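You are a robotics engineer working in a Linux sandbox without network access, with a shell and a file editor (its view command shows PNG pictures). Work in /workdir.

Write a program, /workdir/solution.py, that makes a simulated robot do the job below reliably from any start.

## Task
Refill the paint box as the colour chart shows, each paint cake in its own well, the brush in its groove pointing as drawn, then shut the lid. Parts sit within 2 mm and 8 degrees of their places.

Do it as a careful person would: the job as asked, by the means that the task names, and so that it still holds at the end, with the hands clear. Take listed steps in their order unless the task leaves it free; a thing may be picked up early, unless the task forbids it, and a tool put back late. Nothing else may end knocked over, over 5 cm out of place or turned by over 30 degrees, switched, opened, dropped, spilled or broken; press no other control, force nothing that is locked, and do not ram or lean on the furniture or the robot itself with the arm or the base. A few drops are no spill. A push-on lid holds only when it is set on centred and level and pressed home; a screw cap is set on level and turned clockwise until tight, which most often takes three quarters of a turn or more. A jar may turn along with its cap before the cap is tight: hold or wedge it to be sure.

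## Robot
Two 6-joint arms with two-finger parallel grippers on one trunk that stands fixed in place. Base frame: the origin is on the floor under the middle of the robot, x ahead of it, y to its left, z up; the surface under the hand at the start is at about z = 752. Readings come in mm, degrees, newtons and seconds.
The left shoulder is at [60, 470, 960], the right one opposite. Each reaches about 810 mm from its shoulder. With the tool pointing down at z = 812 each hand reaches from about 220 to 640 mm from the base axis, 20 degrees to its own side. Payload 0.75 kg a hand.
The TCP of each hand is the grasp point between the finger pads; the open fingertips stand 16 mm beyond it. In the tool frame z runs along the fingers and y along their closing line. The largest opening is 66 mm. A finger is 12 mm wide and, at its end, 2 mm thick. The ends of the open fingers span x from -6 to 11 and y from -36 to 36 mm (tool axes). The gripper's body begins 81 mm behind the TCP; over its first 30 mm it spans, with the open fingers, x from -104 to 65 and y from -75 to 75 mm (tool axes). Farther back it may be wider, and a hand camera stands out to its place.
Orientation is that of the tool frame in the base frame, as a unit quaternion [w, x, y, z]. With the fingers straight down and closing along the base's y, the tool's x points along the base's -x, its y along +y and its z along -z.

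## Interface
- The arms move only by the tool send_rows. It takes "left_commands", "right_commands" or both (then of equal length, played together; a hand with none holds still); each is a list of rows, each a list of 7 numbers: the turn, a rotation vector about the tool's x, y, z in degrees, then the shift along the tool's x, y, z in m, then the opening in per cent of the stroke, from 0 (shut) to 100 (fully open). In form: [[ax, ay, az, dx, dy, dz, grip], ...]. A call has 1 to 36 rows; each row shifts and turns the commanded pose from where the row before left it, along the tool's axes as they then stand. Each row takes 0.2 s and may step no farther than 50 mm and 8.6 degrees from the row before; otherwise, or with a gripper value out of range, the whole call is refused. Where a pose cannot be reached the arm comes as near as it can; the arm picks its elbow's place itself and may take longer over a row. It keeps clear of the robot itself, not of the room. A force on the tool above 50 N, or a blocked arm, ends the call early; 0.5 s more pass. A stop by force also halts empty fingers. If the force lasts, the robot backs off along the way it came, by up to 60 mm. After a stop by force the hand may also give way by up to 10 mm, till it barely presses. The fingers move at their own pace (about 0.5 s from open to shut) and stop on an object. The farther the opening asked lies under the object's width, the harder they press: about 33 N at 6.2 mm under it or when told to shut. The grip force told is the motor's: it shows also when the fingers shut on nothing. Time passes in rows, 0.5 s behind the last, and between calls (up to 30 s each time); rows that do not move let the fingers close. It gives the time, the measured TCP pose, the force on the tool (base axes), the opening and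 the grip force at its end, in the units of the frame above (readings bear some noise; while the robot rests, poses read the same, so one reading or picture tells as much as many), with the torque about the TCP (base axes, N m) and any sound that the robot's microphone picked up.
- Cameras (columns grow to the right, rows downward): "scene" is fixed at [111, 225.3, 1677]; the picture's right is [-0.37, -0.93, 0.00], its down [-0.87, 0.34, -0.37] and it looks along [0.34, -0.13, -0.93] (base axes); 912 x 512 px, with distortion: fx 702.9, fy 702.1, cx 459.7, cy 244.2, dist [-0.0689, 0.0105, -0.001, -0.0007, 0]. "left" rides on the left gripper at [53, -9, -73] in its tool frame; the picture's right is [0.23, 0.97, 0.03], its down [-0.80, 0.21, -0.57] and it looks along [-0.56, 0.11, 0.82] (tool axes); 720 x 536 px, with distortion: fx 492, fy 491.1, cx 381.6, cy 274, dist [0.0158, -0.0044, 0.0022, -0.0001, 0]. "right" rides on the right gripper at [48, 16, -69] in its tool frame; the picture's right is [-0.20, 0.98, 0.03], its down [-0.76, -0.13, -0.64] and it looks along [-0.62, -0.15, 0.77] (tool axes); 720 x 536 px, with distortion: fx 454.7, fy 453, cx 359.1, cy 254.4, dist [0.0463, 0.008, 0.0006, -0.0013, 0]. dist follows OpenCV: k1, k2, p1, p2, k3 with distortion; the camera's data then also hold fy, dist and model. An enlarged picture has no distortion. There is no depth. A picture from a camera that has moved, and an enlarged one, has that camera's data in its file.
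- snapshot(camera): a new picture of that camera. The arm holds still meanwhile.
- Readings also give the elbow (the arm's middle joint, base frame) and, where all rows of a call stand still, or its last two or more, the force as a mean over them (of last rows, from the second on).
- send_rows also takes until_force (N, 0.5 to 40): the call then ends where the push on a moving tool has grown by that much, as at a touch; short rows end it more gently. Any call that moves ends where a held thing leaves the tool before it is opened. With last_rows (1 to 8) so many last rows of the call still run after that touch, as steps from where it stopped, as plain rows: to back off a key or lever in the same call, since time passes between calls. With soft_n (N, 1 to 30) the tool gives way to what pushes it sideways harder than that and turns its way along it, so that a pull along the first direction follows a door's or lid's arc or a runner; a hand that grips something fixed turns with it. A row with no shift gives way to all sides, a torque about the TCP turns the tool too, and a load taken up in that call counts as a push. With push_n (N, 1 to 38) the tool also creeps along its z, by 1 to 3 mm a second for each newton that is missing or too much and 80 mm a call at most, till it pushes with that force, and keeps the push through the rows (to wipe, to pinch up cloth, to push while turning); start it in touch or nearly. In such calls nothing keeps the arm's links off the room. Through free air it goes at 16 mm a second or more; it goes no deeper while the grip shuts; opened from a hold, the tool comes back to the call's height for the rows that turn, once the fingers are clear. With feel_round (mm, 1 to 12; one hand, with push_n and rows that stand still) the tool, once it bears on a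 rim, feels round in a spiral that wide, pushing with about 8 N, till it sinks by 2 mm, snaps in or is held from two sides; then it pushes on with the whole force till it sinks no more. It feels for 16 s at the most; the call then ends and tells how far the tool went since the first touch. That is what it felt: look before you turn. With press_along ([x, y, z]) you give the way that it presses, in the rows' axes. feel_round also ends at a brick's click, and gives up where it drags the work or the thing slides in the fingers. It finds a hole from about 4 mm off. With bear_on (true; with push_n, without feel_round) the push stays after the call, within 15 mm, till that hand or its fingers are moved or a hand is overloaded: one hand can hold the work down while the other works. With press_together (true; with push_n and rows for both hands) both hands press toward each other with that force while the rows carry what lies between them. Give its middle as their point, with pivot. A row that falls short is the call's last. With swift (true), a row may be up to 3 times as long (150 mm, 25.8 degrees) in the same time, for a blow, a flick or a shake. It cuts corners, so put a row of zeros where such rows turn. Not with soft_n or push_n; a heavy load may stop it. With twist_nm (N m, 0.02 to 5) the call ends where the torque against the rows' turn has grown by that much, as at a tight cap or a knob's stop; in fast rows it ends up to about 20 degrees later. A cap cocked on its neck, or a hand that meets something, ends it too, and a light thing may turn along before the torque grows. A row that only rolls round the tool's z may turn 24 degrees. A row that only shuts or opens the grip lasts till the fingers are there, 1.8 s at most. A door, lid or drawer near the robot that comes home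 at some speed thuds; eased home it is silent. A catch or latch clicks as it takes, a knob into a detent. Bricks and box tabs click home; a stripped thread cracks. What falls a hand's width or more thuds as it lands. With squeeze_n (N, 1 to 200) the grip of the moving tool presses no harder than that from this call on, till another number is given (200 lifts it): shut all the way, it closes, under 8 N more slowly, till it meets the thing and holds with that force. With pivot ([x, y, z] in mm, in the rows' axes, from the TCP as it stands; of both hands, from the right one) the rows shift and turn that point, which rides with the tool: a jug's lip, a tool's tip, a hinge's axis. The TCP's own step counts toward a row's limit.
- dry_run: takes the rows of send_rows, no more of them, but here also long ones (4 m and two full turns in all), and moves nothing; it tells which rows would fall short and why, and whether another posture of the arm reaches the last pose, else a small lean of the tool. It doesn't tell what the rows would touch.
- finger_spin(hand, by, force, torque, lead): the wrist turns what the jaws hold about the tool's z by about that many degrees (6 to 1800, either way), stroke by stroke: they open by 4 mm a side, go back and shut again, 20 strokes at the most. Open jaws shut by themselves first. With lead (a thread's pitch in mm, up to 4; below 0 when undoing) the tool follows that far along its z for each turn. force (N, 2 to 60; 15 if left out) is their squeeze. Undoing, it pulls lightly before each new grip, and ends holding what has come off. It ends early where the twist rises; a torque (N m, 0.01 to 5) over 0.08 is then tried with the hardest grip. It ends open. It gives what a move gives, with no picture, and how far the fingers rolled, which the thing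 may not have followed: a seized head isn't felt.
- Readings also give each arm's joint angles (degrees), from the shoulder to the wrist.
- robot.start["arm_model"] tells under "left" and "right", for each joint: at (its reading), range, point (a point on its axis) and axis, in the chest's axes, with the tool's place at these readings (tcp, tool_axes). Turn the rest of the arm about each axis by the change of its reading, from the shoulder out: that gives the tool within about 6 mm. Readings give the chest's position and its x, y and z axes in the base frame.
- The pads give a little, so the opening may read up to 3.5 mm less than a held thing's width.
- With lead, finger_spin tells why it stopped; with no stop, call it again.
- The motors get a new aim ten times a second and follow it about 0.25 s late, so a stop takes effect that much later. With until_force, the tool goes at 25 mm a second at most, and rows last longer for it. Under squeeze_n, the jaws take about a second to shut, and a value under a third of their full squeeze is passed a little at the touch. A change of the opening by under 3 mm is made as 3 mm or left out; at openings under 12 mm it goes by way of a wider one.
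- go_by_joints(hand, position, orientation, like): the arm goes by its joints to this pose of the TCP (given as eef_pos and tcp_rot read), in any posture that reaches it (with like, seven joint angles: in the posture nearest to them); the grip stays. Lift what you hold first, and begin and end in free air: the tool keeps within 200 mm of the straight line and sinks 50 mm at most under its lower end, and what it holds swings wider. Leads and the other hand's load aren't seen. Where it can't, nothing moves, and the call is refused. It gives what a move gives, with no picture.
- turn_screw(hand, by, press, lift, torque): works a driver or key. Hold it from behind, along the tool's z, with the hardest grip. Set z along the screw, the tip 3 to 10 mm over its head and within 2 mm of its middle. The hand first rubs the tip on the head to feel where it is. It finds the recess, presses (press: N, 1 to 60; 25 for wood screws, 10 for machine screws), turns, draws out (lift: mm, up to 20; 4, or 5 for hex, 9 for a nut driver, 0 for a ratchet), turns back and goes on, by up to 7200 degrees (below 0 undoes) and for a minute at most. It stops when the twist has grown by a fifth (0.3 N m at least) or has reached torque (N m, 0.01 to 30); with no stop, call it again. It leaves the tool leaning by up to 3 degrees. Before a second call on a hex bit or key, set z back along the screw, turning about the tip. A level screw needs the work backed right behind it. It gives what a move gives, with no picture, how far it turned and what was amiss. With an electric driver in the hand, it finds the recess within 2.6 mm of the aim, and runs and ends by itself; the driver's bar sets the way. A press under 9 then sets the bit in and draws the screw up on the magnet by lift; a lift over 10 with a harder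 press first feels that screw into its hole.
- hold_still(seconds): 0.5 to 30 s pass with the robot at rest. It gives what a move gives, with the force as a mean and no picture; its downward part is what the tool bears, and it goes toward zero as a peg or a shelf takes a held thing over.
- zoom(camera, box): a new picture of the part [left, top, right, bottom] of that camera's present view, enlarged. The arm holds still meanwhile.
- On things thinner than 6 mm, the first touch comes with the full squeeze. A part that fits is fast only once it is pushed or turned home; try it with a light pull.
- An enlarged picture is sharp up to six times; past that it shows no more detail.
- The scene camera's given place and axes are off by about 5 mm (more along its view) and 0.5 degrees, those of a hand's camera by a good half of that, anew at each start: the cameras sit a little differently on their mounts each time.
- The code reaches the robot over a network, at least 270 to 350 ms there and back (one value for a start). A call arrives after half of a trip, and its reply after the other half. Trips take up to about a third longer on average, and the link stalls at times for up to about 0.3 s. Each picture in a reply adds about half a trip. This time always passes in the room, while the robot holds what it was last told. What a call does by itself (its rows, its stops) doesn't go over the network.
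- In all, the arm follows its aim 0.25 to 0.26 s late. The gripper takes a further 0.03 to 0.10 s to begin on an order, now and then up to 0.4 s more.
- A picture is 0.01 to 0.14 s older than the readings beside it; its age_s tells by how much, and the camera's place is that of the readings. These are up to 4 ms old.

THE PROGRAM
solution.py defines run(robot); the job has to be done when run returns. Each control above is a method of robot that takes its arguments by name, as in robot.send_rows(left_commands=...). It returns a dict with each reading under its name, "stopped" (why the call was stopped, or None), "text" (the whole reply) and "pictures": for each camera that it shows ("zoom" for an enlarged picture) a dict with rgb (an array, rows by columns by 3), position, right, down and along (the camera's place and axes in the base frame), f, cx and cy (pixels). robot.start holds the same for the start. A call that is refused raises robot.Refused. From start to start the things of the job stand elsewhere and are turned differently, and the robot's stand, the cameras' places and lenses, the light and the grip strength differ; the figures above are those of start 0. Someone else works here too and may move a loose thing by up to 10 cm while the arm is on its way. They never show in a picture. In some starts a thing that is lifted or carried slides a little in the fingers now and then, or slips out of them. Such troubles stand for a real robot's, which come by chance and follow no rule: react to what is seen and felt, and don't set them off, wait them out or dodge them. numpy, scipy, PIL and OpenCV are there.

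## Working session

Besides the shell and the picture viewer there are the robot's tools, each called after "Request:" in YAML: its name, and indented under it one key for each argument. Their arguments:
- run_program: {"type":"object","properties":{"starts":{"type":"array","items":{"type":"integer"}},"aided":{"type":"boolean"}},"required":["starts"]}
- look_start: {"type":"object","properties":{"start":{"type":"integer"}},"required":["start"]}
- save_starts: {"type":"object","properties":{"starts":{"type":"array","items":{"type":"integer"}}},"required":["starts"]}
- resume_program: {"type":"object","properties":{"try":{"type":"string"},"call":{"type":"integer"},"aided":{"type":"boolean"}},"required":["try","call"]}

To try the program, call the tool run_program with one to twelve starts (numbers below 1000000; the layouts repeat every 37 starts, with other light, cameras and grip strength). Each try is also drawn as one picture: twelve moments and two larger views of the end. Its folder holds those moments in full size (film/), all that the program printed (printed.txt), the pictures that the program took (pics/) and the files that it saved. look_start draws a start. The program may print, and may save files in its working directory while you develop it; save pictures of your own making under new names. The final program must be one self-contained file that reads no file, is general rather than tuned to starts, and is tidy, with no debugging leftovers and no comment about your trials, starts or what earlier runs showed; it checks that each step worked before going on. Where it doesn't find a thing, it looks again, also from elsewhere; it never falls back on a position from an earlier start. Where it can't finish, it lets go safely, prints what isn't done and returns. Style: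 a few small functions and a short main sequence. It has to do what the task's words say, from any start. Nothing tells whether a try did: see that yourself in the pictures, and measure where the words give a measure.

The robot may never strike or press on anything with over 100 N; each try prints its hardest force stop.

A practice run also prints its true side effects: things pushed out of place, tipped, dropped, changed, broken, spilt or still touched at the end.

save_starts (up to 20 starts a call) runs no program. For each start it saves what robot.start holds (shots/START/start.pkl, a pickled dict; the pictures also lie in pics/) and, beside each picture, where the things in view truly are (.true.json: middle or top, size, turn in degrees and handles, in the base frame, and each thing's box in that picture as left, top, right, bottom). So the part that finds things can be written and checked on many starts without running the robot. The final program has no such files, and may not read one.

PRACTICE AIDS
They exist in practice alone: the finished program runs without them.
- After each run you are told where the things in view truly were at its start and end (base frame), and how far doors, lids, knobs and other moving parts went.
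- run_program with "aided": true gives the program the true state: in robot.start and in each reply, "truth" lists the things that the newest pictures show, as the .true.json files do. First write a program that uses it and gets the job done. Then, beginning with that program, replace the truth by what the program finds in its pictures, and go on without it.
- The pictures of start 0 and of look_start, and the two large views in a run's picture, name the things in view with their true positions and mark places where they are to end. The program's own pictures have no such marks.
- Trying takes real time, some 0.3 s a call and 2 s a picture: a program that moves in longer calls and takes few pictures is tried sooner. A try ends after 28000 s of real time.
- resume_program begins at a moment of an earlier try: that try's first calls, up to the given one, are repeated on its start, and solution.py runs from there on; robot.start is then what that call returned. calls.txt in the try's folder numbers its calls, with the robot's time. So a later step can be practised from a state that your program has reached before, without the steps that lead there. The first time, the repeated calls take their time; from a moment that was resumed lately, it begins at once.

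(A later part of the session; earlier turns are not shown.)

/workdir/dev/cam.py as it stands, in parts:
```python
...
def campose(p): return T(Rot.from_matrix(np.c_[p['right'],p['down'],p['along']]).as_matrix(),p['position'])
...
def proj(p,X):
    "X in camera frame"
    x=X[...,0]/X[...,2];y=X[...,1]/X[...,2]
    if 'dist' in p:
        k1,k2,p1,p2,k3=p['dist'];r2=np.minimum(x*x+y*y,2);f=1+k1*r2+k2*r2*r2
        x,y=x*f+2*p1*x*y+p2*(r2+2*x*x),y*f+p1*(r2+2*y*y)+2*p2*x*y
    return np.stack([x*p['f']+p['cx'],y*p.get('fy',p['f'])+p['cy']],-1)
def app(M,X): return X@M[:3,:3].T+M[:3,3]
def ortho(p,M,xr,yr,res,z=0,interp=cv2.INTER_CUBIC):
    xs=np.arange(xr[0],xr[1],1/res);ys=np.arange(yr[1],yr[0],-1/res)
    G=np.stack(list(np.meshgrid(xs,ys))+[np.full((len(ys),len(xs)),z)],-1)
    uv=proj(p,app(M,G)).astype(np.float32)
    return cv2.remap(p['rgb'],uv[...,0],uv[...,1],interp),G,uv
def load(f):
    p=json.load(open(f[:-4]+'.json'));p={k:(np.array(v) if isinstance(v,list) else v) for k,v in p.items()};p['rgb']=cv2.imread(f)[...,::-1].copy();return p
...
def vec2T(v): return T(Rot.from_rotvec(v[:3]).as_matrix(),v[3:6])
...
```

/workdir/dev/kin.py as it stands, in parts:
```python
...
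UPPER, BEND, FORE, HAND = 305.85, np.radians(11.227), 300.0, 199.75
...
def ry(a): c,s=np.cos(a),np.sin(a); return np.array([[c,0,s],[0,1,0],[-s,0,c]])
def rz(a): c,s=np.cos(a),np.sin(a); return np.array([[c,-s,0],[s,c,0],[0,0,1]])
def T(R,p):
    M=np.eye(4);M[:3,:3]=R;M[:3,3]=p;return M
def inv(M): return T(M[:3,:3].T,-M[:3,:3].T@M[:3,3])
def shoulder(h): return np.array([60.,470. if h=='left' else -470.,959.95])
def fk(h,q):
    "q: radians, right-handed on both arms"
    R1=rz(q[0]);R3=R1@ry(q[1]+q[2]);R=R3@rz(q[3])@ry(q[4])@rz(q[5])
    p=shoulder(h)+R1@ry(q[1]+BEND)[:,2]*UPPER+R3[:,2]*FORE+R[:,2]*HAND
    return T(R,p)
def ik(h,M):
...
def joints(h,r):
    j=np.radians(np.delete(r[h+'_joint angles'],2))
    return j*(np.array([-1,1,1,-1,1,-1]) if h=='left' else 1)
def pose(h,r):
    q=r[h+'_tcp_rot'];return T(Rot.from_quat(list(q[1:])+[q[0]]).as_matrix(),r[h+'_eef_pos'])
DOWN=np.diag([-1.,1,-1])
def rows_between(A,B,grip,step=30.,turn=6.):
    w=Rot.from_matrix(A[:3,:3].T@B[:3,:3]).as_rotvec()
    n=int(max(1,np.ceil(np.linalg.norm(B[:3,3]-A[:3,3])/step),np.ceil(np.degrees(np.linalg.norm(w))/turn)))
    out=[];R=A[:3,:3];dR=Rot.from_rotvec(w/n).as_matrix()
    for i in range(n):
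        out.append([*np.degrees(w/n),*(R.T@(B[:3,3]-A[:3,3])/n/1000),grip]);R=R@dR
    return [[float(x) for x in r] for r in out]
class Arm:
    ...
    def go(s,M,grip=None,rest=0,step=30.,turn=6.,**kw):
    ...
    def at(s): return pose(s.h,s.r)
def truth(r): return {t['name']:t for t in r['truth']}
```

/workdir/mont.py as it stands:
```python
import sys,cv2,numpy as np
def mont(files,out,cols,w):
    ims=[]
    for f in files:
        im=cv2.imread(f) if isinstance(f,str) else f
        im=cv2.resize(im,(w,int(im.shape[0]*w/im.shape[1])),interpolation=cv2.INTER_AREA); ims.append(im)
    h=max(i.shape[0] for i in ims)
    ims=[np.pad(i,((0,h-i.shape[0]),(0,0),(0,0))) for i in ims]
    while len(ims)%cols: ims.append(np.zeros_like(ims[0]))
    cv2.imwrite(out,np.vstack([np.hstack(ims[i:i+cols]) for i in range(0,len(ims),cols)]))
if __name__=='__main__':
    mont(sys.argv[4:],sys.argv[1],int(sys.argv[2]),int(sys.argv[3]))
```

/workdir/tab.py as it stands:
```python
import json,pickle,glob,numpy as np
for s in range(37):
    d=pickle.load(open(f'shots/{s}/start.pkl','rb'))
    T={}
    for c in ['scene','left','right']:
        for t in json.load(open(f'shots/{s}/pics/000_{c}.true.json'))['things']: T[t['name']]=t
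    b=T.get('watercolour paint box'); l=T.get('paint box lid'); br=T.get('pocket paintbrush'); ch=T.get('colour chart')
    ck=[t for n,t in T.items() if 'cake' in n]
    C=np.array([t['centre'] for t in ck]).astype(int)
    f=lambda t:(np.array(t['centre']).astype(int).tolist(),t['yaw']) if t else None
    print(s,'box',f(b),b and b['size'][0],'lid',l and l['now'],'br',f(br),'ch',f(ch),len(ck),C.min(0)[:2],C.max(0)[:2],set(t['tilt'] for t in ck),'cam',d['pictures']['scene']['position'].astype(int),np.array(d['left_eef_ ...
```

```bash
cd /workdir; sed -i 's/for s in range(37):/import sys\nfor s in map(int,sys.argv[1:]):/' tab.py; python3 tab.py 0 37 74 10 47 84 121
cat > dev/boxfit.py <<'E'
from cam import *
from scipy.optimize import least_squares
from scipy.ndimage import map_coordinates, gaussian_filter1d
W=np.array([[-50+20*c-6.69,-50+20*c+6.69,y-14.9,y+14.9] for y in (15.9,-15.9) for c in range(6)])
def samples(W):
    P=[];N=[];I=[]
    for i,(a,b,c,d) in enumerate(W):
        for y in np.linspace(c+3,d-3,10):
            P+=[(a,y,0),(b,y,0)];N+=[(-1,0,0),(1,0,0)];I+=[4*i,4*i+1]
        for x in np.linspace(a+3,b-3,5):
            P+=[(x,c,0),(x,d,0)];N+=[(0,-1,0),(0,1,0)];I+=[4*i+2,4*i+3]
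    return np.array(P),np.array(N,float),np.array(I)
P,N,I=samples(W)
def measure(p,g,M,P,N,r):
    t=np.arange(-r,r+.01,0.1)
    uv=proj(p,app(M,P[:,None]+N[:,None]*t[None,:,None])).astype(np.float32)
    v=cv2.remap(g,uv[...,0],uv[...,1],cv2.INTER_CUBIC)
    ok=(uv[...,0].min(1)>3)&(uv[...,0].max(1)<g.shape[1]-4)&(uv[...,1].min(1)>3)&(uv[...,1].max(1)<g.shape[0]-4)
    d=gaussian_filter1d(v,1.5,axis=1,order=1);k=d.argmax(1);ok&=(k>0)&(k<len(t)-1)&(d.max(1)>1)
    k=np.clip(k,1,len(t)-2);i=np.arange(len(k));a,b,c=d[i,k-1],d[i,k],d[i,k+1]
    off=t[k]+0.1*np.clip((a-c)/(2*(a-2*b+c)-1e-9),-1,1)
    X=app(M,P+N*off[:,None]);return X/X[:,2:],ok
def back(M,rays):
    Mi=inv(M);d=rays@Mi[:3,:3].T;return Mi[:3,3]+d*(-Mi[2,3]/d[:,2:])
def fitbox(p,M,s=1,search=0):
    g=cv2.GaussianBlur(p['rgb'].astype(np.float32).mean(2),(0,0),0.7)
    Ps=P*s
    if search:
        best=(-1e9,)
        D=np.stack(np.meshgrid(np.arange(-search,search+1,1.5),np.arange(-search,search+1,1.5),[0]),-1).reshape(-1,1,3)
        for a in np.radians(np.arange(-8,9,2)):
            R=rz(a);u=proj(p,app(M,(Ps+N*1.5)@R.T+D)).astype(np.float32);w=proj(p,app(M,(Ps-N*1.5)@R.T+D)).astype(np.float32)
            sc=np.nansum(np.clip(cv2.remap(g,u[...,0],u[...,1],1,borderValue=np.nan)-cv2.remap(g,w[...,0],w[...,1],1,borderValue=np.nan),-30,30),1)
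            if sc.max()>best[0]: best=(sc.max(),T(R,D[sc.argmax(),0]))
        M=M@best[1]
    for r in (2.5,1.5,1,.8):
        rays,ok=measure(p,g,M,Ps,N,r)
        z=least_squares(lambda v:((back(M@vec2T(v),rays[ok])-Ps[ok])*N[ok]).sum(1),np.zeros(6),loss='cauchy',f_scale=0.12*r,x_scale=[.01]*3+[1]*3);M=M@vec2T(z.x)
    return M,(abs(z.fun)<.2).sum()
E
cat > t4.py <<'E'
import sys;sys.path.insert(0,'/workdir/dev')
from boxfit import *
import pickle
np.set_printoptions(precision=2,suppress=True,linewidth=200,floatmode='fixed')
D=pickle.load(open('runs/006_start0/data.pkl','rb'))
B=T(rz(-np.pi/2-np.radians(3)),[428,164,765])
X=inv(pose('left',D[0][2]))@campose(D[0][3])
for k,(j,q,r,p) in enumerate(D):
    M,n=fitbox(p,inv(campose(p))@B,0.96,6)
    if k==0: B=campose(p)@M
    tr=B@inv(M)@inv(X); rd=campose(p)@inv(X); rd[:3,3]=r['left_eef_pos']
    qt=ik('left',tr);qr=ik('left',rd)
    if k%21==0: q0=q.copy();t0=tr;r0=rd;print()
    print(j,'cmd %.2f read %.2f true %.2f'%tuple(np.degrees([q[j]-q0[j],qr[j]-q0[j],qt[j]-q0[j]])),rd[:3,3]-r0[:3,3],tr[:3,3]-t0[:3,3])
E
python3 t4.py
```

```text
0 box ([426, 161, 760], 90.0) 140.0 lid 122.0 br ([435, 306, 754], 12.0) ch ([643, 163, 887], -88.0) 12 [ 394 -190] [560  47] {0} cam [ 111  225 1677] [ 348  230 1077] [343 -75 980]
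37 box ([426, 161, 760], 90.0) 140.0 lid 122.0 br ([435, 306, 754], 12.0) ch ([643, 163, 887], -88.0) 12 [ 394 -190] [560  47] {0} cam [  97  632 1424] [ 311  169 1086] [ 339  -93 1010]
74 box ([426, 161, 760], 90.0) 140.0 lid 122.0 br ([435, 306, 754], 12.0) ch ([642, 163, 887], -88.0) 12 [ 395 -190] [560  48] {0} cam [ 153  227 1689] [400 222 992] [ 335 -107 1012]
10 box ([539, 110, 757], -114.0) 142.0 lid 122.0 br ([537, 235, 751], 147.0) ch None 12 [ 360 -281] [518 -41] {0} cam [-111 -379 1439] [ 342   84 1008] [ 458 -300  992]
47 box ([539, 110, 757], -114.0) 142.0 lid 122.0 br ([537, 235, 751], 147.0) ch ([694, 30, 884], -103.0) 12 [ 360 -281] [518 -41] {0} cam [-136 -404 1393] [329 128 994] [ 357 -216 1059]
84 box ([539, 110, 757], -114.0) 142.0 lid 122.0 br ([537, 235, 751], 147.0) ch None 12 [ 360 -281] [518 -41] {0} cam [ 330  516 1574] [ 282   64 1060] [ 373 -250 1031]
121 box ([539, 110, 757], -114.0) 142.0 lid 122.0 br ([537, 235, 751], 147.0) ch None 12 [ 360 -281] [518 -41] {0} cam [ 182  574 1488] [ 277   82 1060] [ 372 -188  987]

0 cmd 0.00 read -0.01 true -0.01 [0.00 0.00 0.00] [0.00 0.00 0.00]
0 cmd -0.80 read -0.42 true -0.42 [-0.90 -3.40 -0.20] [-0.98 -3.50  0.00]
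0 cmd -0.83 read -0.48 true -0.45 [-0.60 -4.30 -0.10] [-0.74 -4.12 -0.01]
0 cmd -0.86 read -0.52 true -0.48 [-0.80 -4.40 -0.70] [-1.11 -4.12 -0.77]
0 cmd -0.89 read -0.54 true -0.54 [-0.80 -4.60 -1.00] [-1.24 -4.41 -1.07]
0 cmd -0.92 read -0.56 true -0.51 [-1.40 -4.40 -2.60] [-1.59 -4.03 -2.71]
0 cmd -0.95 read -0.56 true -0.51 [-1.40 -4.40 -2.60] [-1.59 -4.04 -2.71]
0 cmd -0.98 read -0.71 true -0.66 [-2.40 -5.10 -2.90] [-2.38 -4.72 -2.70]
0 cmd -1.01 read -0.70 true -0.66 [-2.60 -5.30 -3.30] [-2.75 -4.74 -2.99]
0 cmd -1.04 read -0.72 true -0.70 [-3.00 -5.20 -3.60] [-3.04 -4.94 -3.23]
0 cmd -1.07 read -0.74 true -0.69 [-3.10 -5.30 -3.70] [-3.03 -4.94 -3.22]
0 cmd -1.10 read -0.74 true -0.70 [-3.10 -5.30 -3.70] [-3.04 -4.95 -3.22]
0 cmd -1.13 read -0.74 true -0.70 [-3.10 -5.30 -3.70] [-3.02 -4.96 -3.22]
0 cmd -1.16 read -0.79 true -0.77 [-3.30 -5.60 -3.70] [-3.44 -5.44 -3.21]
0 cmd -1.03 read -0.80 true -0.78 [-3.30 -5.70 -3.40] [-3.46 -5.44 -3.23]
0 cmd -0.89 read -0.80 true -0.77 [-2.90 -6.00 -3.00] [-3.06 -5.77 -2.89]
0 cmd -0.76 read -0.82 true -0.78 [-2.80 -6.30 -2.50] [-2.87 -5.98 -2.53]
0 cmd -0.63 read -0.83 true -0.78 [-2.70 -6.70 -1.70] [-2.83 -6.30 -1.84]
0 cmd -0.49 read -0.63 true -0.58 [-1.90 -5.40 -2.00] [-1.78 -5.11 -1.88]
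0 cmd -0.36 read -0.61 true -0.58 [-1.70 -5.30 -2.00] [-1.72 -4.99 -1.90]
0 cmd -0.23 read -0.41 true -0.36 [-0.60 -4.20 -1.80] [-0.58 -3.81 -1.90]

1 cmd 0.00 read -0.21 true -0.22 [0.00 0.00 0.00] [0.00 0.00 0.00]
1 cmd -1.60 read -0.85 true -0.71 [0.10 0.50 1.50] [ 2.21 -1.13  4.03]
1 cmd -1.63 read -0.74 true -0.73 [ 2.00 -1.20  4.10] [ 2.22 -1.12  4.02]
1 cmd -1.66 read -0.74 true -0.72 [ 2.00 -1.20  4.10] [ 2.23 -1.13  4.03]
1 cmd -1.69 read -0.74 true -0.73 [ 2.00 -1.20  4.10] [ 2.22 -1.12  4.02]
1 cmd -1.72 read -0.74 true -0.73 [ 2.00 -1.20  4.10] [ 2.21 -1.12  4.01]
1 cmd -1.75 read -0.74 true -0.73 [ 2.00 -1.20  4.10] [ 2.22 -1.12  4.01]
1 cmd -1.78 read -0.74 true -0.74 [ 2.00 -1.20  4.10] [ 2.21 -1.13  4.03]
1 cmd -1.81 read -0.74 true -0.72 [ 2.00 -1.20  4.10] [ 2.23 -1.13  4.03]
1 cmd -1.84 read -0.73 true -0.72 [ 2.00 -1.20  4.10] [ 2.21 -1.11  4.03]
1 cmd -1.87 read -0.73 true -0.73 [ 2.00 -1.20  4.10] [ 2.20 -1.10  4.03]
1 cmd -1.90 read -0.73 true -0.73 [ 2.00 -1.20  4.10] [ 2.20 -1.11  4.04]
1 cmd -1.93 read -0.80 true -0.79 [ 1.80 -1.00  4.60] [ 1.98 -0.92  4.58]
1 cmd -1.96 read -0.67 true -0.78 [ 2.50 -0.20  4.30] [2.20 0.10 4.59]
1 cmd -1.69 read -0.80 true -0.78 [ 2.60 -0.20  4.40] [ 2.76 -0.41  4.61]
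1 cmd -1.43 read -0.59 true -0.77 [ 3.60 -1.20  4.50] [ 2.79 -0.42  4.61]
1 cmd -1.16 read -0.76 true -0.78 [ 3.30 -1.00  4.50] [ 3.31 -0.90  4.65]
1 cmd -0.89 read -0.79 true -0.78 [ 2.50 -0.50  4.40] [ 2.59 -0.67  4.61]
1 cmd -0.63 read -0.77 true -0.79 [ 3.00 -0.90  4.40] [ 3.01 -1.05  4.62]
1 cmd -0.36 read -0.58 true -0.56 [ 1.90 -0.70  3.00] [ 1.86 -0.77  2.76]
1 cmd -0.09 read -0.41 true -0.40 [ 2.10 -0.80  1.50] [ 2.05 -0.91  1.55]

2 cmd 0.00 read -0.19 true -0.19 [0.00 0.00 0.00] [0.00 0.00 0.00]
2 cmd -1.50 read -1.36 true -1.40 [ 4.70 -3.50  3.40] [ 4.66 -3.82  3.19]
2 cmd -1.55 read -1.90 true -1.72 [ 6.50 -4.90  3.90] [ 5.91 -4.91  3.62]
2 cmd -1.60 read -1.90 true -1.70 [ 6.50 -4.90  3.90] [ 5.91 -4.89  3.60]
2 cmd -1.65 read -2.05 true -1.94 [ 7.10 -5.60  4.60] [ 6.72 -5.60  4.29]
2 cmd -1.70 read -2.05 true -1.94 [ 7.10 -5.60  4.60] [ 6.72 -5.61  4.30]
2 cmd -1.75 read -2.05 true -1.91 [ 7.10 -5.60  4.60] [ 6.70 -5.60  4.28]
2 cmd -1.80 read -2.05 true -1.93 [ 7.10 -5.60  4.60] [ 6.71 -5.62  4.30]
2 cmd -1.85 read -2.05 true -1.94 [ 7.10 -5.60  4.60] [ 6.73 -5.62  4.30]
2 cmd -1.90 read -2.05 true -1.93 [ 7.10 -5.60  4.60] [ 6.72 -5.61  4.30]
2 cmd -1.95 read -2.20 true -2.03 [ 8.00 -5.70  5.10] [ 7.36 -5.79  4.73]
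2 cmd -2.00 read -2.19 true -2.02 [ 8.30 -5.90  5.10] [ 7.63 -6.04  4.73]
2 cmd -2.05 read -2.19 true -2.01 [ 8.30 -5.90  5.10] [ 7.62 -6.04  4.73]
2 cmd -2.10 read -2.27 true -2.16 [ 8.60 -5.90  5.70] [ 8.15 -6.08  5.25]
2 cmd -1.85 read -2.25 true -2.12 [ 9.10 -6.30  5.70] [ 8.65 -6.56  5.29]
2 cmd -1.60 read -2.11 true -1.84 [ 9.00 -6.30  4.80] [ 8.23 -6.14  4.03]
2 cmd -1.35 read -1.94 true -1.89 [ 7.40 -4.50  4.30] [ 7.15 -4.66  4.02]
2 cmd -1.10 read -1.60 true -1.50 [ 6.50 -3.70  2.60] [ 6.18 -3.79  2.44]
2 cmd -0.85 read -1.23 true -1.11 [ 5.30 -2.70  1.00] [ 4.73 -2.92  0.84]
2 cmd -0.60 read -1.29 true -1.16 [ 4.10 -1.50  1.00] [ 3.63 -1.53  0.80]
2 cmd -0.35 read -1.18 true -1.05 [ 4.10 -1.50  0.70] [ 3.67 -1.57  0.46]

3 cmd 0.00 read 0.05 true 0.01 [0.00 0.00 0.00] [0.00 0.00 0.00]
3 cmd -1.00 read -0.80 true -0.87 [-2.00 -2.10 -0.20] [-1.54 -1.66 -0.00]
3 cmd -1.05 read -0.80 true -0.85 [-2.00 -2.10 -0.20] [-1.56 -1.67 -0.00]
3 cmd -1.10 read -0.80 true -0.86 [-2.00 -2.10 -0.20] [-1.57 -1.65 -0.02]
3 cmd -1.15 read -1.09 true -1.14 [-3.20 -2.10 -0.20] [-2.68 -1.72 -0.04]
3 cmd -1.20 read -1.09 true -1.14 [-3.20 -2.10 -0.20] [-2.69 -1.72 -0.05]
3 cmd -1.25 read -1.09 true -1.14 [-3.20 -2.10 -0.20] [-2.68 -1.72 -0.05]
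3 cmd -1.30 read -1.09 true -1.15 [-3.20 -2.10 -0.20] [-2.69 -1.71 -0.06]
3 cmd -1.35 read -1.09 true -1.14 [-3.20 -2.10 -0.20] [-2.69 -1.72 -0.05]
3 cmd -1.40 read -1.09 true -1.14 [-3.20 -2.10 -0.20] [-2.69 -1.72 -0.05]
3 cmd -1.45 read -1.08 true -1.10 [-3.60 -1.70 -0.20] [-3.13 -1.36 -0.02]
3 cmd -1.50 read -1.22 true -1.27 [-3.50 -1.90 -0.20] [-2.85 -2.00 -0.05]
3 cmd -1.55 read -1.22 true -1.24 [-3.30 -2.40 -0.20] [-2.74 -2.13 -0.02]
3 cmd -1.60 read -1.22 true -1.24 [-3.30 -2.50 -0.20] [-2.75 -2.13 -0.03]
3 cmd -1.43 read -1.22 true -1.24 [-3.10 -2.60 -0.40] [-2.66 -2.22 -0.26]
3 cmd -1.27 read -1.20 true -1.25 [-2.80 -2.70 -0.30] [-2.50 -2.35 -0.27]
3 cmd -1.10 read -1.20 true -1.25 [-2.80 -2.70 -0.40] [-2.50 -2.36 -0.27]
3 cmd -0.93 read -0.93 true -0.99 [-2.10 -2.10 -0.60] [-1.86 -1.92 -0.34]
3 cmd -0.77 read -0.93 true -0.97 [-2.10 -2.10 -0.60] [-1.88 -1.93 -0.33]
3 cmd -0.60 read -0.93 true -1.01 [-2.20 -2.10 -0.70] [-1.90 -1.86 -0.47]
3 cmd -0.43 read -0.66 true -0.67 [-1.90 -1.40 -1.00] [-1.58 -1.13 -0.88]

4 cmd 0.00 read 0.04 true 0.05 [0.00 0.00 0.00] [0.00 0.00 0.00]
4 cmd -1.00 read -0.33 true -0.30 [ 0.90 -0.90  0.00] [ 0.93 -0.78  0.03]
4 cmd -1.05 read -0.32 true -0.31 [ 1.00 -0.90  0.00] [ 0.91 -0.78  0.03]
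4 cmd -1.10 read -0.32 true -0.31 [ 1.00 -0.90  0.00] [ 0.92 -0.78  0.03]
4 cmd -1.15 read -0.83 true -0.80 [ 2.20 -2.10 -0.10] [ 2.12 -1.83  0.06]
4 cmd -1.20 read -0.83 true -0.82 [ 2.30 -2.10 -0.10] [ 2.15 -1.85  0.06]
4 cmd -1.25 read -0.83 true -0.84 [ 2.30 -2.10 -0.10] [ 2.13 -1.85  0.06]
4 cmd -1.30 read -0.83 true -0.82 [ 2.30 -2.10 -0.10] [ 2.14 -1.85  0.06]
4 cmd -1.35 read -0.83 true -0.80 [ 2.30 -2.10 -0.10] [ 2.15 -1.85  0.07]
4 cmd -1.40 read -0.83 true -0.82 [ 2.30 -2.10 -0.10] [ 2.14 -1.85  0.05]
4 cmd -1.45 read -0.83 true -0.82 [ 2.30 -2.10 -0.10] [ 2.14 -1.85  0.05]
4 cmd -1.50 read -0.83 true -0.83 [ 2.30 -2.10 -0.10] [ 2.14 -1.84  0.05]
4 cmd -1.55 read -1.31 true -1.37 [ 3.90 -3.00  0.20] [ 3.47 -2.99  0.09]
4 cmd -1.60 read -1.31 true -1.37 [ 3.90 -3.00  0.20] [ 3.46 -2.99  0.10]
4 cmd -1.43 read -1.31 true -1.38 [ 3.90 -3.00  0.20] [ 3.46 -2.99  0.09]
4 cmd -1.27 read -0.83 true -0.79 [ 2.60 -1.50 -0.20] [ 2.30 -1.51  0.04]
4 cmd -1.10 read -0.86 true -0.83 [ 2.40 -1.40 -0.50] [ 2.10 -1.32 -0.25]
4 cmd -0.93 read -0.87 true -0.82 [ 2.40 -1.30 -0.50] [ 2.10 -1.33 -0.24]
4 cmd -0.77 read -1.06 true -1.09 [ 0.90 -0.30 -1.80] [ 0.93 -0.29 -1.73]
4 cmd -0.60 read -0.20 true -0.20 [-1.20  2.20 -2.10] [-1.24  2.13 -2.03]
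4 cmd -0.43 read -0.19 true -0.16 [-1.30  2.20 -2.10] [-1.26  2.16 -2.01]

5 cmd 0.00 read 0.17 true 0.19 [0.00 0.00 0.00] [0.00 0.00 0.00]
5 cmd -1.50 read -0.76 true -0.77 [ 0.50 -0.40  0.00] [ 0.50 -0.41  0.01]
5 cmd -1.65 read -1.03 true -1.08 [-0.30  0.20  0.00] [-0.27  0.19 -0.00]
5 cmd -1.80 read -1.03 true -1.05 [-0.10  0.10  0.00] [-0.10  0.08 -0.01]
5 cmd -1.95 read -1.56 true -1.57 [ 0.30 -0.30  0.00] [ 0.31 -0.28  0.02]
5 cmd -2.10 read -1.57 true -1.57 [ 0.30 -0.30  0.00] [ 0.32 -0.28  0.02]
5 cmd -2.25 read -1.57 true -1.58 [ 0.30 -0.30  0.00] [ 0.30 -0.27  0.01]
5 cmd -2.40 read -1.56 true -1.55 [ 0.30 -0.20  0.00] [ 0.28 -0.23 -0.01]
5 cmd -2.55 read -2.12 true -2.10 [ 0.30 -0.30  0.00] [ 0.32 -0.26 -0.03]
5 cmd -2.70 read -2.12 true -2.10 [ 0.30 -0.30  0.00] [ 0.32 -0.26 -0.02]
5 cmd -2.85 read -2.14 true -2.08 [ 0.70 -0.80  0.10] [ 0.67 -0.54  0.01]
5 cmd -3.00 read -2.53 true -2.53 [ 0.00 -0.30  0.00] [ 0.02 -0.20  0.00]
5 cmd -3.15 read -2.53 true -2.54 [ 0.00 -0.30  0.00] [ 0.01 -0.20  0.00]
5 cmd -3.30 read -2.53 true -2.53 [ 0.00 -0.30  0.00] [ 0.01 -0.20 -0.01]
5 cmd -3.05 read -2.53 true -2.55 [ 0.00 -0.30  0.00] [ 0.01 -0.20  0.01]
5 cmd -2.80 read -2.55 true -2.54 [ 0.30 -0.50  0.00] [ 0.37 -0.53 -0.00]
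5 cmd -2.55 read -2.55 true -2.55 [ 0.40 -0.60  0.00] [ 0.35 -0.52 -0.01]
5 cmd -2.30 read -2.55 true -2.51 [ 0.50 -0.70  0.00] [ 0.53 -0.63  0.00]
5 cmd -2.05 read -2.08 true -2.07 [-0.40 -0.40  0.00] [-0.43 -0.28 -0.03]
5 cmd -1.80 read -1.66 true -1.68 [-0.30 -0.40  0.00] [-0.33 -0.39 -0.02]
5 cmd -1.55 read -1.66 true -1.68 [-0.30 -0.40  0.00] [-0.33 -0.39 -0.01]
```

```bash
cd /workdir; cat >> dev/kin.py <<'E'
def path(arm,Ms,rest=0,**kw):
    rows=[];A=arm.cmd
    for M in Ms: rows+=rows_between(A,M,arm.grip);A=M
    arm.r=arm.robot.send_rows(**{arm.h+'_commands':rows+[[0]*6+[arm.grip]]*rest},**kw);arm.cmd=A.copy();return arm.r
def sh(M,d): return T(M[:3,:3],M[:3,3]+d)
E
cat > solution.py <<'E'
import sys;sys.path.insert(0,'/workdir/dev')
from kin import *
import pickle,time
np.set_printoptions(precision=2,suppress=True,linewidth=200,floatmode='fixed')
def run(robot):
    L=Arm(robot,'left');R=Arm(robot,'right')
    M0=T(rz(-np.pi/2)@DOWN,[400,180,830])
    L.go(M0,rest=2);rng=np.random.default_rng(0)
    D={}
    def test(name,f,n=14,rest=0):
        E=[];Q=[];t=time.time()
        for i in range(n):
            M=sh(M0,rng.uniform(-1,1,3))
            path(L,f(M),rest);E.append(L.at()[:3,3]-M[:3,3]);Q.append(np.degrees(joints('left',L.r)-ik('left',M)))
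        E=np.array(E)[1:];Q=np.array(Q)[1:];D[name]=(E,Q)
        print(name,E.mean(0),E.std(0),'q',Q.mean(0),Q.std(0),'%.1f'%((time.time()-t)/n))
    J=lambda M,a:fk('left',ik('left',M)+a*np.radians([1.2,-2.5,-1.5,2,2,2]))
    test('direct',lambda M:[M])
    test('up20',lambda M:[sh(M,[0,0,20]),sh(M,[0,0,20]),sh(M,[0,0,10]),M])
    test('jfast',lambda M:[J(M,a) for a in (1,1,0)])
    test('jmid',lambda M:[J(M,a) for a in (1,1,.75,.5,.25,0)])
    test('jslow',lambda M:[J(M,a) for a in [1]+list(np.linspace(1,0,12))])
    test('jbig',lambda M:[J(M,a) for a in (2,2,1.5,1,.5,0)])
    test('jbigfast',lambda M:[J(M,a) for a in (2,2,1,0)])
    K=lambda M,a:fk('left',ik('left',M)+a*np.radians([1,1.6,1.2,1.5,1.5,1.5]))
    test('degauss',lambda M:[K(M,a*(-1)**i) for i,a in enumerate(np.linspace(1,0,12))])
    for i in range(8):
        path(L,[L.cmd],6);print(L.at()[:3,3],L.r['left_ft_force'],L.r['left_torque'])
    print(L.r['text'])
    pickle.dump(D,open('data.pkl','wb'))
E
```

```text
(no output)
```

Request:
run_program:
  starts: [0]
  aided: true

```text
start 0: the program ran to its end; ended at 295 s after 121 calls; force stops 0; side effects: none; picture: runs/008_start0/film.png
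truly, at the start (base frame, mm): watercolour paint box middle [426.0, 161.0, 760.0], turned 90.0 degrees; light green paint cake middle [401.0, -178.0, 755.0], turned 24.0 degrees; white paint cake middle [497.0, -190.0, 755.0], turned 103.0 degrees; dark green paint cake middle [459.0, 47.0, 755.0], turned 137.0 degrees; yellow paint cake middle [505.0, -104.0, 755.0], turned -171.0 degrees; ochre paint cake middle [440.0, -68.0, 755.0], turned -35.0 degrees; scarlet paint cake middle [468.0, -31.0, 755.0], turned -170.0 degrees; light brown paint cake middle [560.0, -160.0, 755.0], turned -20.0 degrees; crimson paint cake middle [469.0, -147.0, 755.0], turned -115.0 degrees; dark brown paint cake middle [397.0, 37.0, 755.0], turned 93.0 degrees; bright blue paint cake middle [425.0, -25.0, 755.0], turned 43.0 degrees; black paint cake middle [394.0, -83.0, 755.0], turned 33.0 degrees; dark blue paint cake middle [560.0, -97.0, 755.0], turned 78.0 degrees; pocket paintbrush middle [435.0, 306.0, 754.0], turned 12.0 degrees; paint box lid middle [499.0, 161.0, 805.0], turned to 122.0 degrees (shut 0.0, open 122.0); colour chart middle [643.0, 163.0, 887.0], turned -88.0 degrees
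truly, at the end (base frame, mm): watercolour paint box middle [426.0, 161.0, 760.0], turned 90.0 degrees; light green paint cake middle [401.0, -178.0, 755.0], turned 24.0 degrees; white paint cake middle [497.0, -190.0, 755.0], turned 103.0 degrees; dark green paint cake middle [459.0, 47.0, 755.0], turned 137.0 degrees; yellow paint cake middle [505.0, -104.0, 755.0], turned -171.0 degrees; ochre paint cake middle [440.0, -68.0, 755.0], turned -35.0 degrees; scarlet paint cake middle [468.0, -31.0, 755.0], turned -170.0 degrees; light brown paint cake middle [560.0, -160.0, 755.0], turned -20.0 degrees; crimson paint cake middle [469.0, -147.0, 755.0], turned -115.0 degrees; dark brown paint cake middle [397.0, 37.0, 755.0], turned 93.0 degrees; bright blue paint cake middle [425.0, -25.0, 755.0], turned 43.0 degrees; black paint cake middle [394.0, -83.0, 755.0], turned 33.0 degrees; dark blue paint cake middle [560.0, -97.0, 755.0], turned 78.0 degrees; pocket paintbrush middle [435.0, 306.0, 754.0], turned 12.0 degrees; paint box lid middle [499.0, 161.0, 805.0], turned to 122.0 degrees (shut 0.0, open 122.0); colour chart middle [643.0, 163.0, 887.0], turned -88.0 degrees
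truly, parts that move: paint box lid turns from 0 (shut) to 122 (open) degrees: 122 at the start, 122 to 122 on the way, 122 at the end
direct [0.57 0.87 0.98] [0.77 0.54 0.66] q [ 0.14 -0.12 -0.03  0.10  0.11 -0.26] [0.06 0.15 0.20 0.00 0.09 0.06] 0.7
up20 [ 3.07 -1.54  5.73] [0.66 0.84 0.65] q [ 0.06 -0.44 -0.47  0.10  0.24 -0.24] [0.05 0.16 0.27 0.00 0.16 0.05] 1.1
jfast [ 4.36 -0.31  6.35] [0.72 0.70 0.70] q [ 0.24 -0.53 -0.48  0.28  0.23  0.26] [0.11 0.10 0.17 0.11 0.19 0.17] 1.3
jmid [ 4.63 -0.56  6.12] [0.62 0.74 0.52] q [ 0.18 -0.40 -0.65  0.36  0.34  0.02] [0.13 0.12 0.20 0.14 0.17 0.15] 1.5
jslow [ 1.88 -0.50  2.34] [1.67 0.73 1.84] q [-0.02 -0.26 -0.06  0.35 -0.25 -0.32] [0.14 0.13 0.45 0.15 0.44 0.12] 2.2
jbig [-0.56 -0.64  0.86] [1.07 1.11 0.75] q [-0.28 -0.46  0.63  0.47 -0.84 -0.56] [0.11 0.17 0.29 0.10 0.26 0.13] 1.5
jbigfast [-0.59 -0.54  1.51] [0.86 1.09 0.82] q [-0.31 -0.55  0.66  0.59 -0.81 -0.70] [0.14 0.16 0.26 0.15 0.21 0.25] 1.5
degauss [-5.80  0.57 -5.63] [0.92 1.08 0.97] q [-0.55  0.04  1.25  0.33 -0.94 -0.77] [0.10 0.12 0.18 0.09 0.25 0.10] 2.5
[392.80 179.50 826.50] [-2.1, 1.2, -0.5] [-0.03, -0.1, 0.02]
[392.80 179.50 826.50] [-2.6, 1.1, -0.2] [-0.03, -0.07, 0.04]
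[392.80 179.50 826.50] [-1.7, 1.6, -0.1] [-0.04, -0.07, 0.03]
[392.80 179.50 826.50] [-2.1, 1.3, -1.0] [-0.01, -0.07, 0.02]
[392.80 179.50 826.50] [-3.2, 0.2, -0.1] [-0.03, -0.09, 0.05]
[392.80 179.50 826.50] [-2.0, 1.1, -1.4] [-0.01, -0.07, 0.04]
[392.80 179.50 826.50] [-1.6, 1.5, 0.4] [-0.03, -0.07, 0.05]
[392.80 179.50 826.50] [-2.5, 1.5, 0.0] [-0.02, -0.06, 0.06]
clock: 295.1
left_eef_pos: [392.8, 179.5, 826.5]
left_tcp_rot: [-0.004, 0.708, 0.707, 0.003]
left_ft_force: [-2.5, 1.5, 0.0]
left_mean force: [-2.0, 1.1, -0.34]
left_torque: [-0.02, -0.06, 0.06]
left_grip_width: 65.9
left_finger_force: 0.1
left_joint angles: [41.3, 28.5, 0.0, 95.8, -0.4, 56.1, -48.7]
left_elbow: [207.0, 341.0, 1195.1]
right_eef_pos: [343.3, -75.1, 980.8]
right_tcp_rot: [-0.007, -0.003, 1.0, -0.01]
right_ft_force: [0.3, 0.3, -0.3]
right_mean force: [-0.29, -0.09, 0.1]
right_torque: [-0.01, 0.04, 0.02]
right_grip_width: 65.9
right_finger_force: 0.1
right_joint angles: [54.3, 27.5, 0.0, 65.9, 0.1, 87.9, 53.9]
right_elbow: [172.1, -313.9, 1197.9]
left joints allow a turn about the tool's z of: [120.0, -220.0]
chest position: [0.0, -0.0, 959.9]
chest axes: [[1.0, 0.0, 0.0], [0.0, 1.0, 0.0], [0.0, 0.0, 1.0]]
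```

```bash
cd /workdir; cat > solution.py <<'E'
import sys;sys.path.insert(0,'/workdir/dev')
from cam import *
import pickle,time
def run(robot):
    L=Arm(robot,'left');R=Arm(robot,'right')
    sc=robot.start['pictures']['scene'];C=campose(sc)
    R.go(sh(R.cmd,[0,-200,0]))
    p=np.array([340,200,1030.]);v=p-C[:3,3];v/=np.linalg.norm(v)
    z=np.array([0,0,-1.]);z-=v*(v@z);z/=np.linalg.norm(z)
    y=-v;R0=np.c_[np.cross(y,z),y,z]
    D=[]
    for a,g in [(0,100),(90,100),(90,45),(-90,0)]:
        L.go(T(R0@rz(np.radians(a*.5)),p),grip=g)
        L.go(T(R0@rz(np.radians(a)),p),grip=g,rest=3)
        u=proj(sc,app(inv(C),app(L.at(),np.array([0,0,-100.]))))
        h=sc['f']*150/np.linalg.norm(p-C[:3,3])
        r=robot.zoom(camera='scene',box=[max(0,int(u[0]-h)),max(0,int(u[1]-h)),int(u[0]+h),int(u[1]+h)])
        D.append((r['pictures']['zoom'],L.at()))
    pickle.dump(D,open('data.pkl','wb'))
E
```

```text
(no output)
```

Request:
run_program:
  starts: [26]
  aided: true

```text
start 26: the program ran to its end; ended at 27 s after 13 calls; force stops 0; side effects: none; picture: runs/009_start26/film.png
truly, at the start (base frame, mm): watercolour paint box middle [391.0, 130.0, 767.0], turned 148.0 degrees; light green paint cake middle [296.0, -196.0, 762.0], turned 123.0 degrees; white paint cake middle [312.0, -42.0, 762.0], turned -114.0 degrees; dark green paint cake middle [350.0, -1.0, 762.0], turned 87.0 degrees; yellow paint cake middle [369.0, -71.0, 762.0], turned 156.0 degrees; ochre paint cake middle [411.0, -106.0, 762.0], turned 129.0 degrees; scarlet paint cake middle [342.0, -143.0, 762.0], turned -55.0 degrees; light brown paint cake middle [288.0, -136.0, 762.0], turned 125.0 degrees; crimson paint cake middle [348.0, -216.0, 762.0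], turned -117.0 degrees; dark brown paint cake middle [399.0, -166.0, 762.0], turned -86.0 degrees; bright blue paint cake middle [302.0, -82.0, 762.0], turned -134.0 degrees; black paint cake middle [441.0, -181.0, 762.0], turned 158.0 degrees; dark blue paint cake middle [476.0, -234.0, 762.0], turned 117.0 degrees; pocket paintbrush middle [398.0, 287.0, 761.0], turned -84.0 degrees; paint box lid middle [429.0, 191.0, 812.0], turned to 122.0 degrees (shut 0.0, open 122.0); colour chart middle [578.0, 98.0, 894.0], turned -95.0 degrees
truly, at the end (base frame, mm): watercolour paint box middle [391.0, 130.0, 767.0], turned 148.0 degrees; light green paint cake middle [296.0, -196.0, 762.0], turned 123.0 degrees; white paint cake middle [312.0, -42.0, 762.0], turned -114.0 degrees; dark green paint cake middle [350.0, -1.0, 762.0], turned 87.0 degrees; yellow paint cake middle [369.0, -71.0, 762.0], turned 156.0 degrees; ochre paint cake middle [411.0, -106.0, 762.0], turned 129.0 degrees; scarlet paint cake middle [342.0, -143.0, 762.0], turned -55.0 degrees; light brown paint cake middle [288.0, -136.0, 762.0], turned 125.0 degrees; crimson paint cake middle [348.0, -216.0, 762.0], turned -117.0 degrees; dark brown paint cake middle [399.0, -166.0, 762.0], turned -86.0 degrees; bright blue paint cake middle [302.0, -82.0, 762.0], turned -134.0 degrees; black paint cake middle [441.0, -181.0, 762.0], turned 158.0 degrees; dark blue paint cake middle [476.0, -234.0, 762.0], turned 117.0 degrees; pocket paintbrush middle [398.0, 287.0, 761.0], turned -84.0 degrees; paint box lid middle [429.0, 191.0, 812.0], turned to 122.0 degrees (shut 0.0, open 122.0); colour chart middle [578.0, 98.0, 894.0], turned -95.0 degrees
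truly, parts that move: paint box lid turns from 0 (shut) to 122 (open) degrees: 122 at the start, 122 to 122 on the way, 122 at the end
```

```bash
cd /workdir; cat > t5.py <<'E'
import sys,glob;sys.path.insert(0,'/workdir/dev')
from cam import *
from mont import mont
import pickle
D=pickle.load(open(sorted(glob.glob('runs/*_start26/data.pkl'))[-1],'rb'))
ims=[]
for k,(p,M) in enumerate(D):
    F=T(np.c_[[1,0,0],[0,0,-1],[0,1,0]],[0,0,0]) if k==0 else T(np.c_[[0,1,0],[0,0,-1],[-1,0,0]],[0,0,0])
    o,_,_=ortho(p,inv(campose(p))@M@F,(-130,130),(-30,230),3)
    o=(255*(o/255.)**.55).astype(np.uint8).copy()
    for x in range(-120,121,20):
        for z in range(-20,221,20): cv2.circle(o,((x+130)*3,(230-z)*3),2,(255,0,0),-1)
        cv2.putText(o,str(x),((x+125)*3,775),0,.4,(0,0,255))
    for z in range(-20,221,20): cv2.putText(o,str(-z),(0,(230-z)*3),0,.4,(0,0,255))
    ims.append(o[...,::-1])
mont(ims,'v/a.jpg',2,780)
E
python3 t5.py
```

```text
(no output)
```

View /workdir/v/a.jpg

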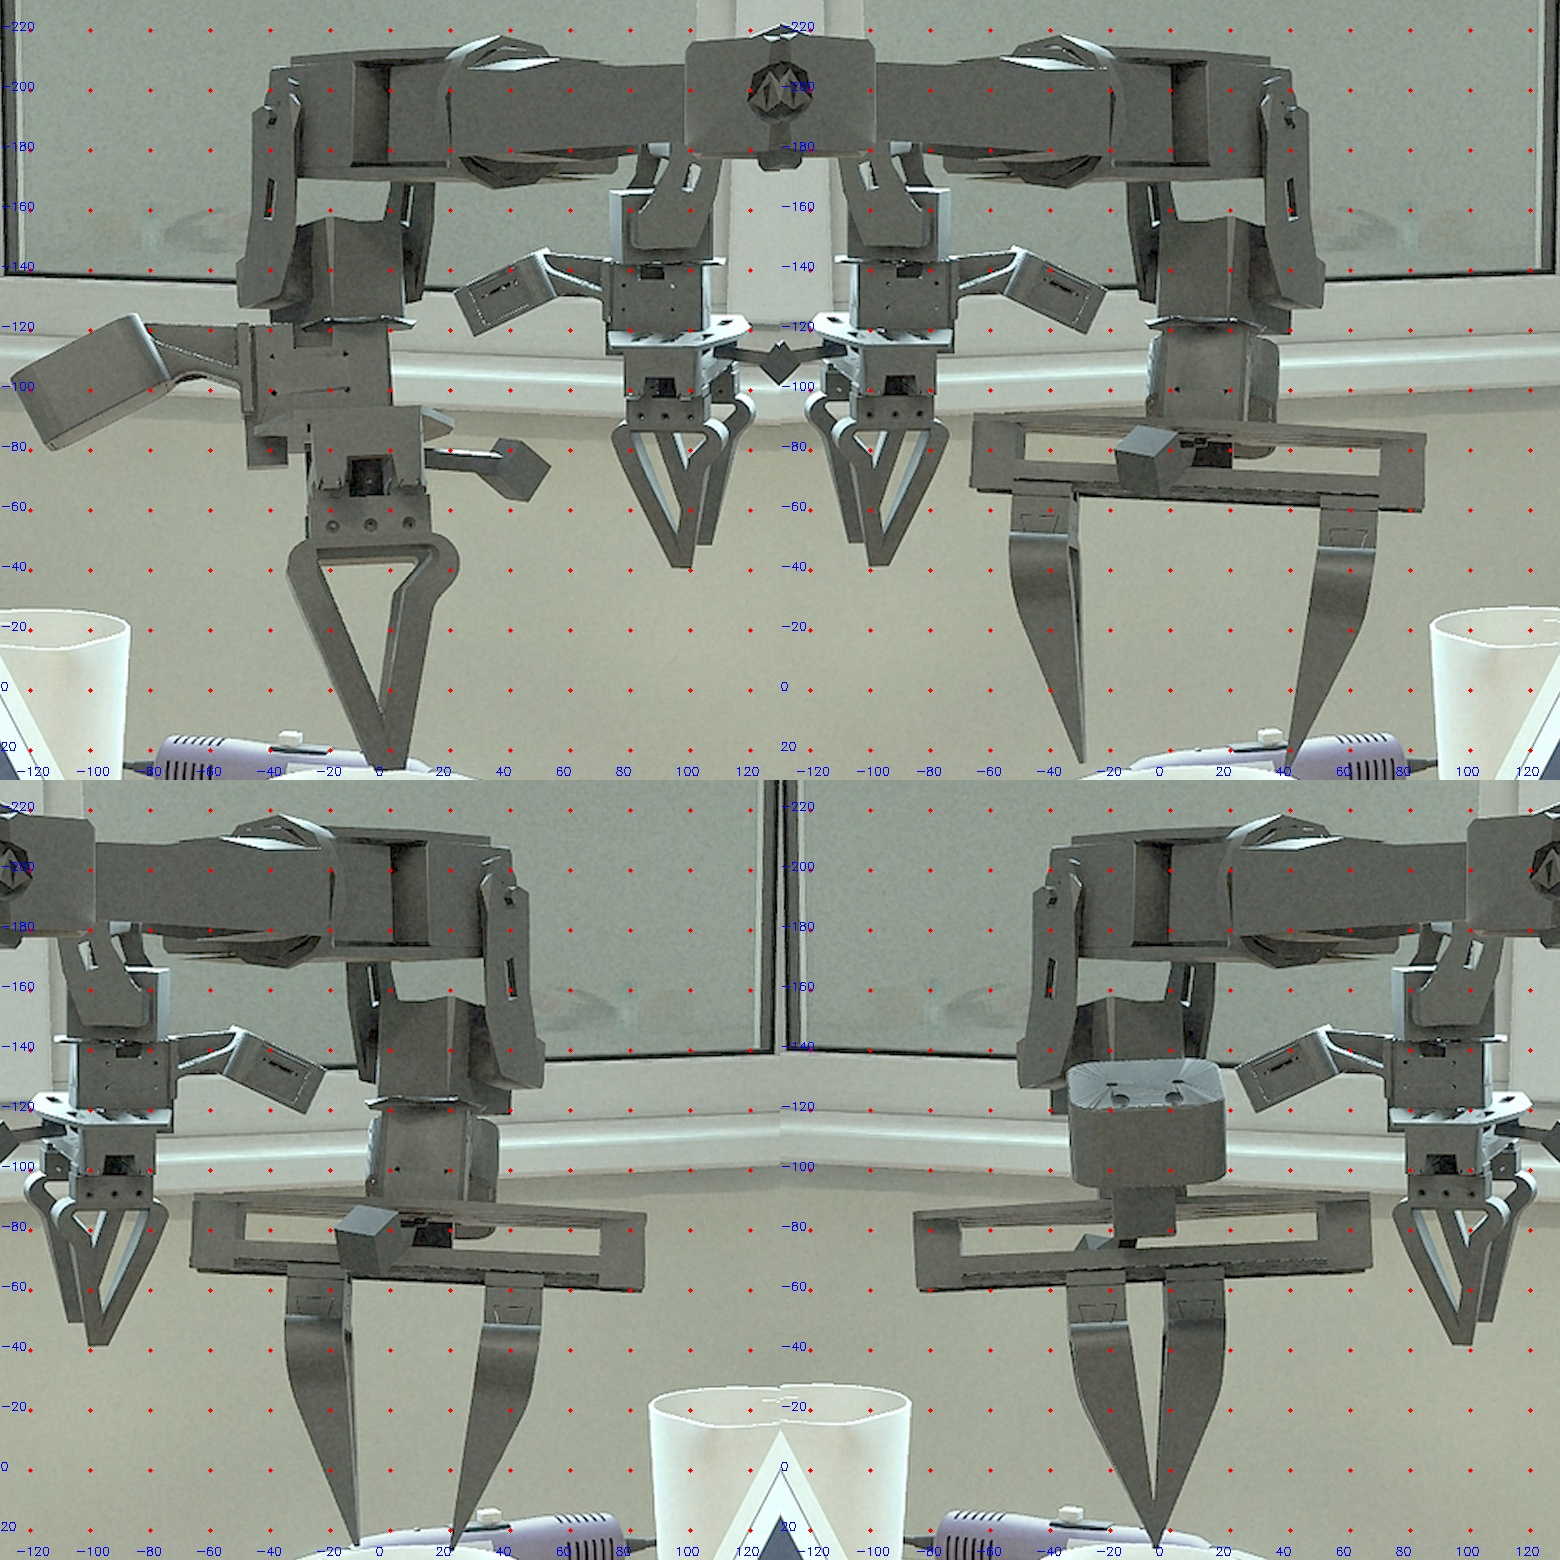

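```bash
cd /workdir; cat > solution.py <<'E'
import sys;sys.path.insert(0,'/workdir/dev')
from cam import *
import pickle,time
def run(robot):
    A={h:Arm(robot,h) for h in('left','right')}
    t=truth(robot.start);D=[]
    rng=np.random.default_rng(1)
    def snap(h,tag):
        r=robot.snapshot(camera=h);t.update(truth(r));D.append(dict(h=h,tag=tag,p=r['pictures'][h],r=A[h].log[-1][1] if h in A else None))
    park={'left':T(DOWN,[300,520,1030]),'right':T(DOWN,[300,-520,1030])}
    for h in A: A[h].go(park[h])
    snap('scene','scene')
    b=np.array(t['watercolour paint box']['centre'])
    ch=np.array(t['colour chart']['centre']) if 'colour chart' in t else b+[180,-50,130]
    ck=np.array([v['centre'] for k,v in t.items() if 'cake' in k])
    def reach(h,M):
        w=M[:3,3]-M[:3,2]*HAND-shoulder(h);r=np.hypot(*w[:2]);m=np.sqrt(585**2-w[2]**2)
        return sh(M,-np.r_[w[:2],0]/r*max(0,r-m))
    for h,a in A.items():
        s=1 if h=='left' else -1
        for y in ((450,300,150,0) if s>0 else (-300,-150,0)):
            a.go(reach(h,T(DOWN,[340,y,1010])),rest=1);snap(h,'survey')
        for k in range(8):
            p=np.array([ch[0]-rng.uniform(230,330),np.clip(ch[1]+s*rng.uniform(0,250),*((-50,500) if s>0 else (-300,60))),rng.uniform(920,1030)]);p[0]=max(p[0],250)
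            yaw=np.arctan2(*(ch-p)[1::-1])
            a.go(reach(h,T(rz(yaw)@ry(-np.radians(rng.uniform(30,50)))@DOWN@rz(np.radians(rng.uniform(-40,40))),p)),rest=1);snap(h,'chart')
        a.go(reach(h,T(DOWN,[300,s*100,960])))
        c=(b if s>0 else ck.mean(0)).copy();c[2]=ck[0,2]
        for yaw in (0,60,110,30,-60,-120,-170,-90,0):
            a.go(reach(h,T(rz(np.radians(yaw*s))@DOWN,c+[rng.uniform(-40,-10),rng.uniform(-30,30),150])),rest=1);snap(h,'round')
        for k in np.argsort(np.linalg.norm(ck-shoulder(h),axis=1))[:(2 if s>0 else 5)]:
            a.go(reach(h,T(DOWN,ck[k]+[-10,0,150])));a.go(reach(h,T(DOWN,ck[k]+[-10,0,70])),rest=1);snap(h,'near')
            a.go(reach(h,T(DOWN,ck[k]+[-10,0,150])))
        p=np.array(t['pocket paintbrush']['centre'])+[0,60,0] if s>0 else ck[ck[:,1].argmin()]+[0,-40,0]
        a.go(reach(h,T(DOWN,p+[0,0,150])));a.go(reach(h,T(rz(s*1.3)@DOWN,p+[0,0,60])),rest=1)
        for g in (100,70,45,20,0):
            a.go(a.cmd,grip=g,rest=3);snap(h,'finger')
        a.go(sh(a.cmd,[0,0,150]),grip=100)
        a.go(park[h])
    pickle.dump((D,t),open('data.pkl','wb'))
E
```

```text
(no output)
```

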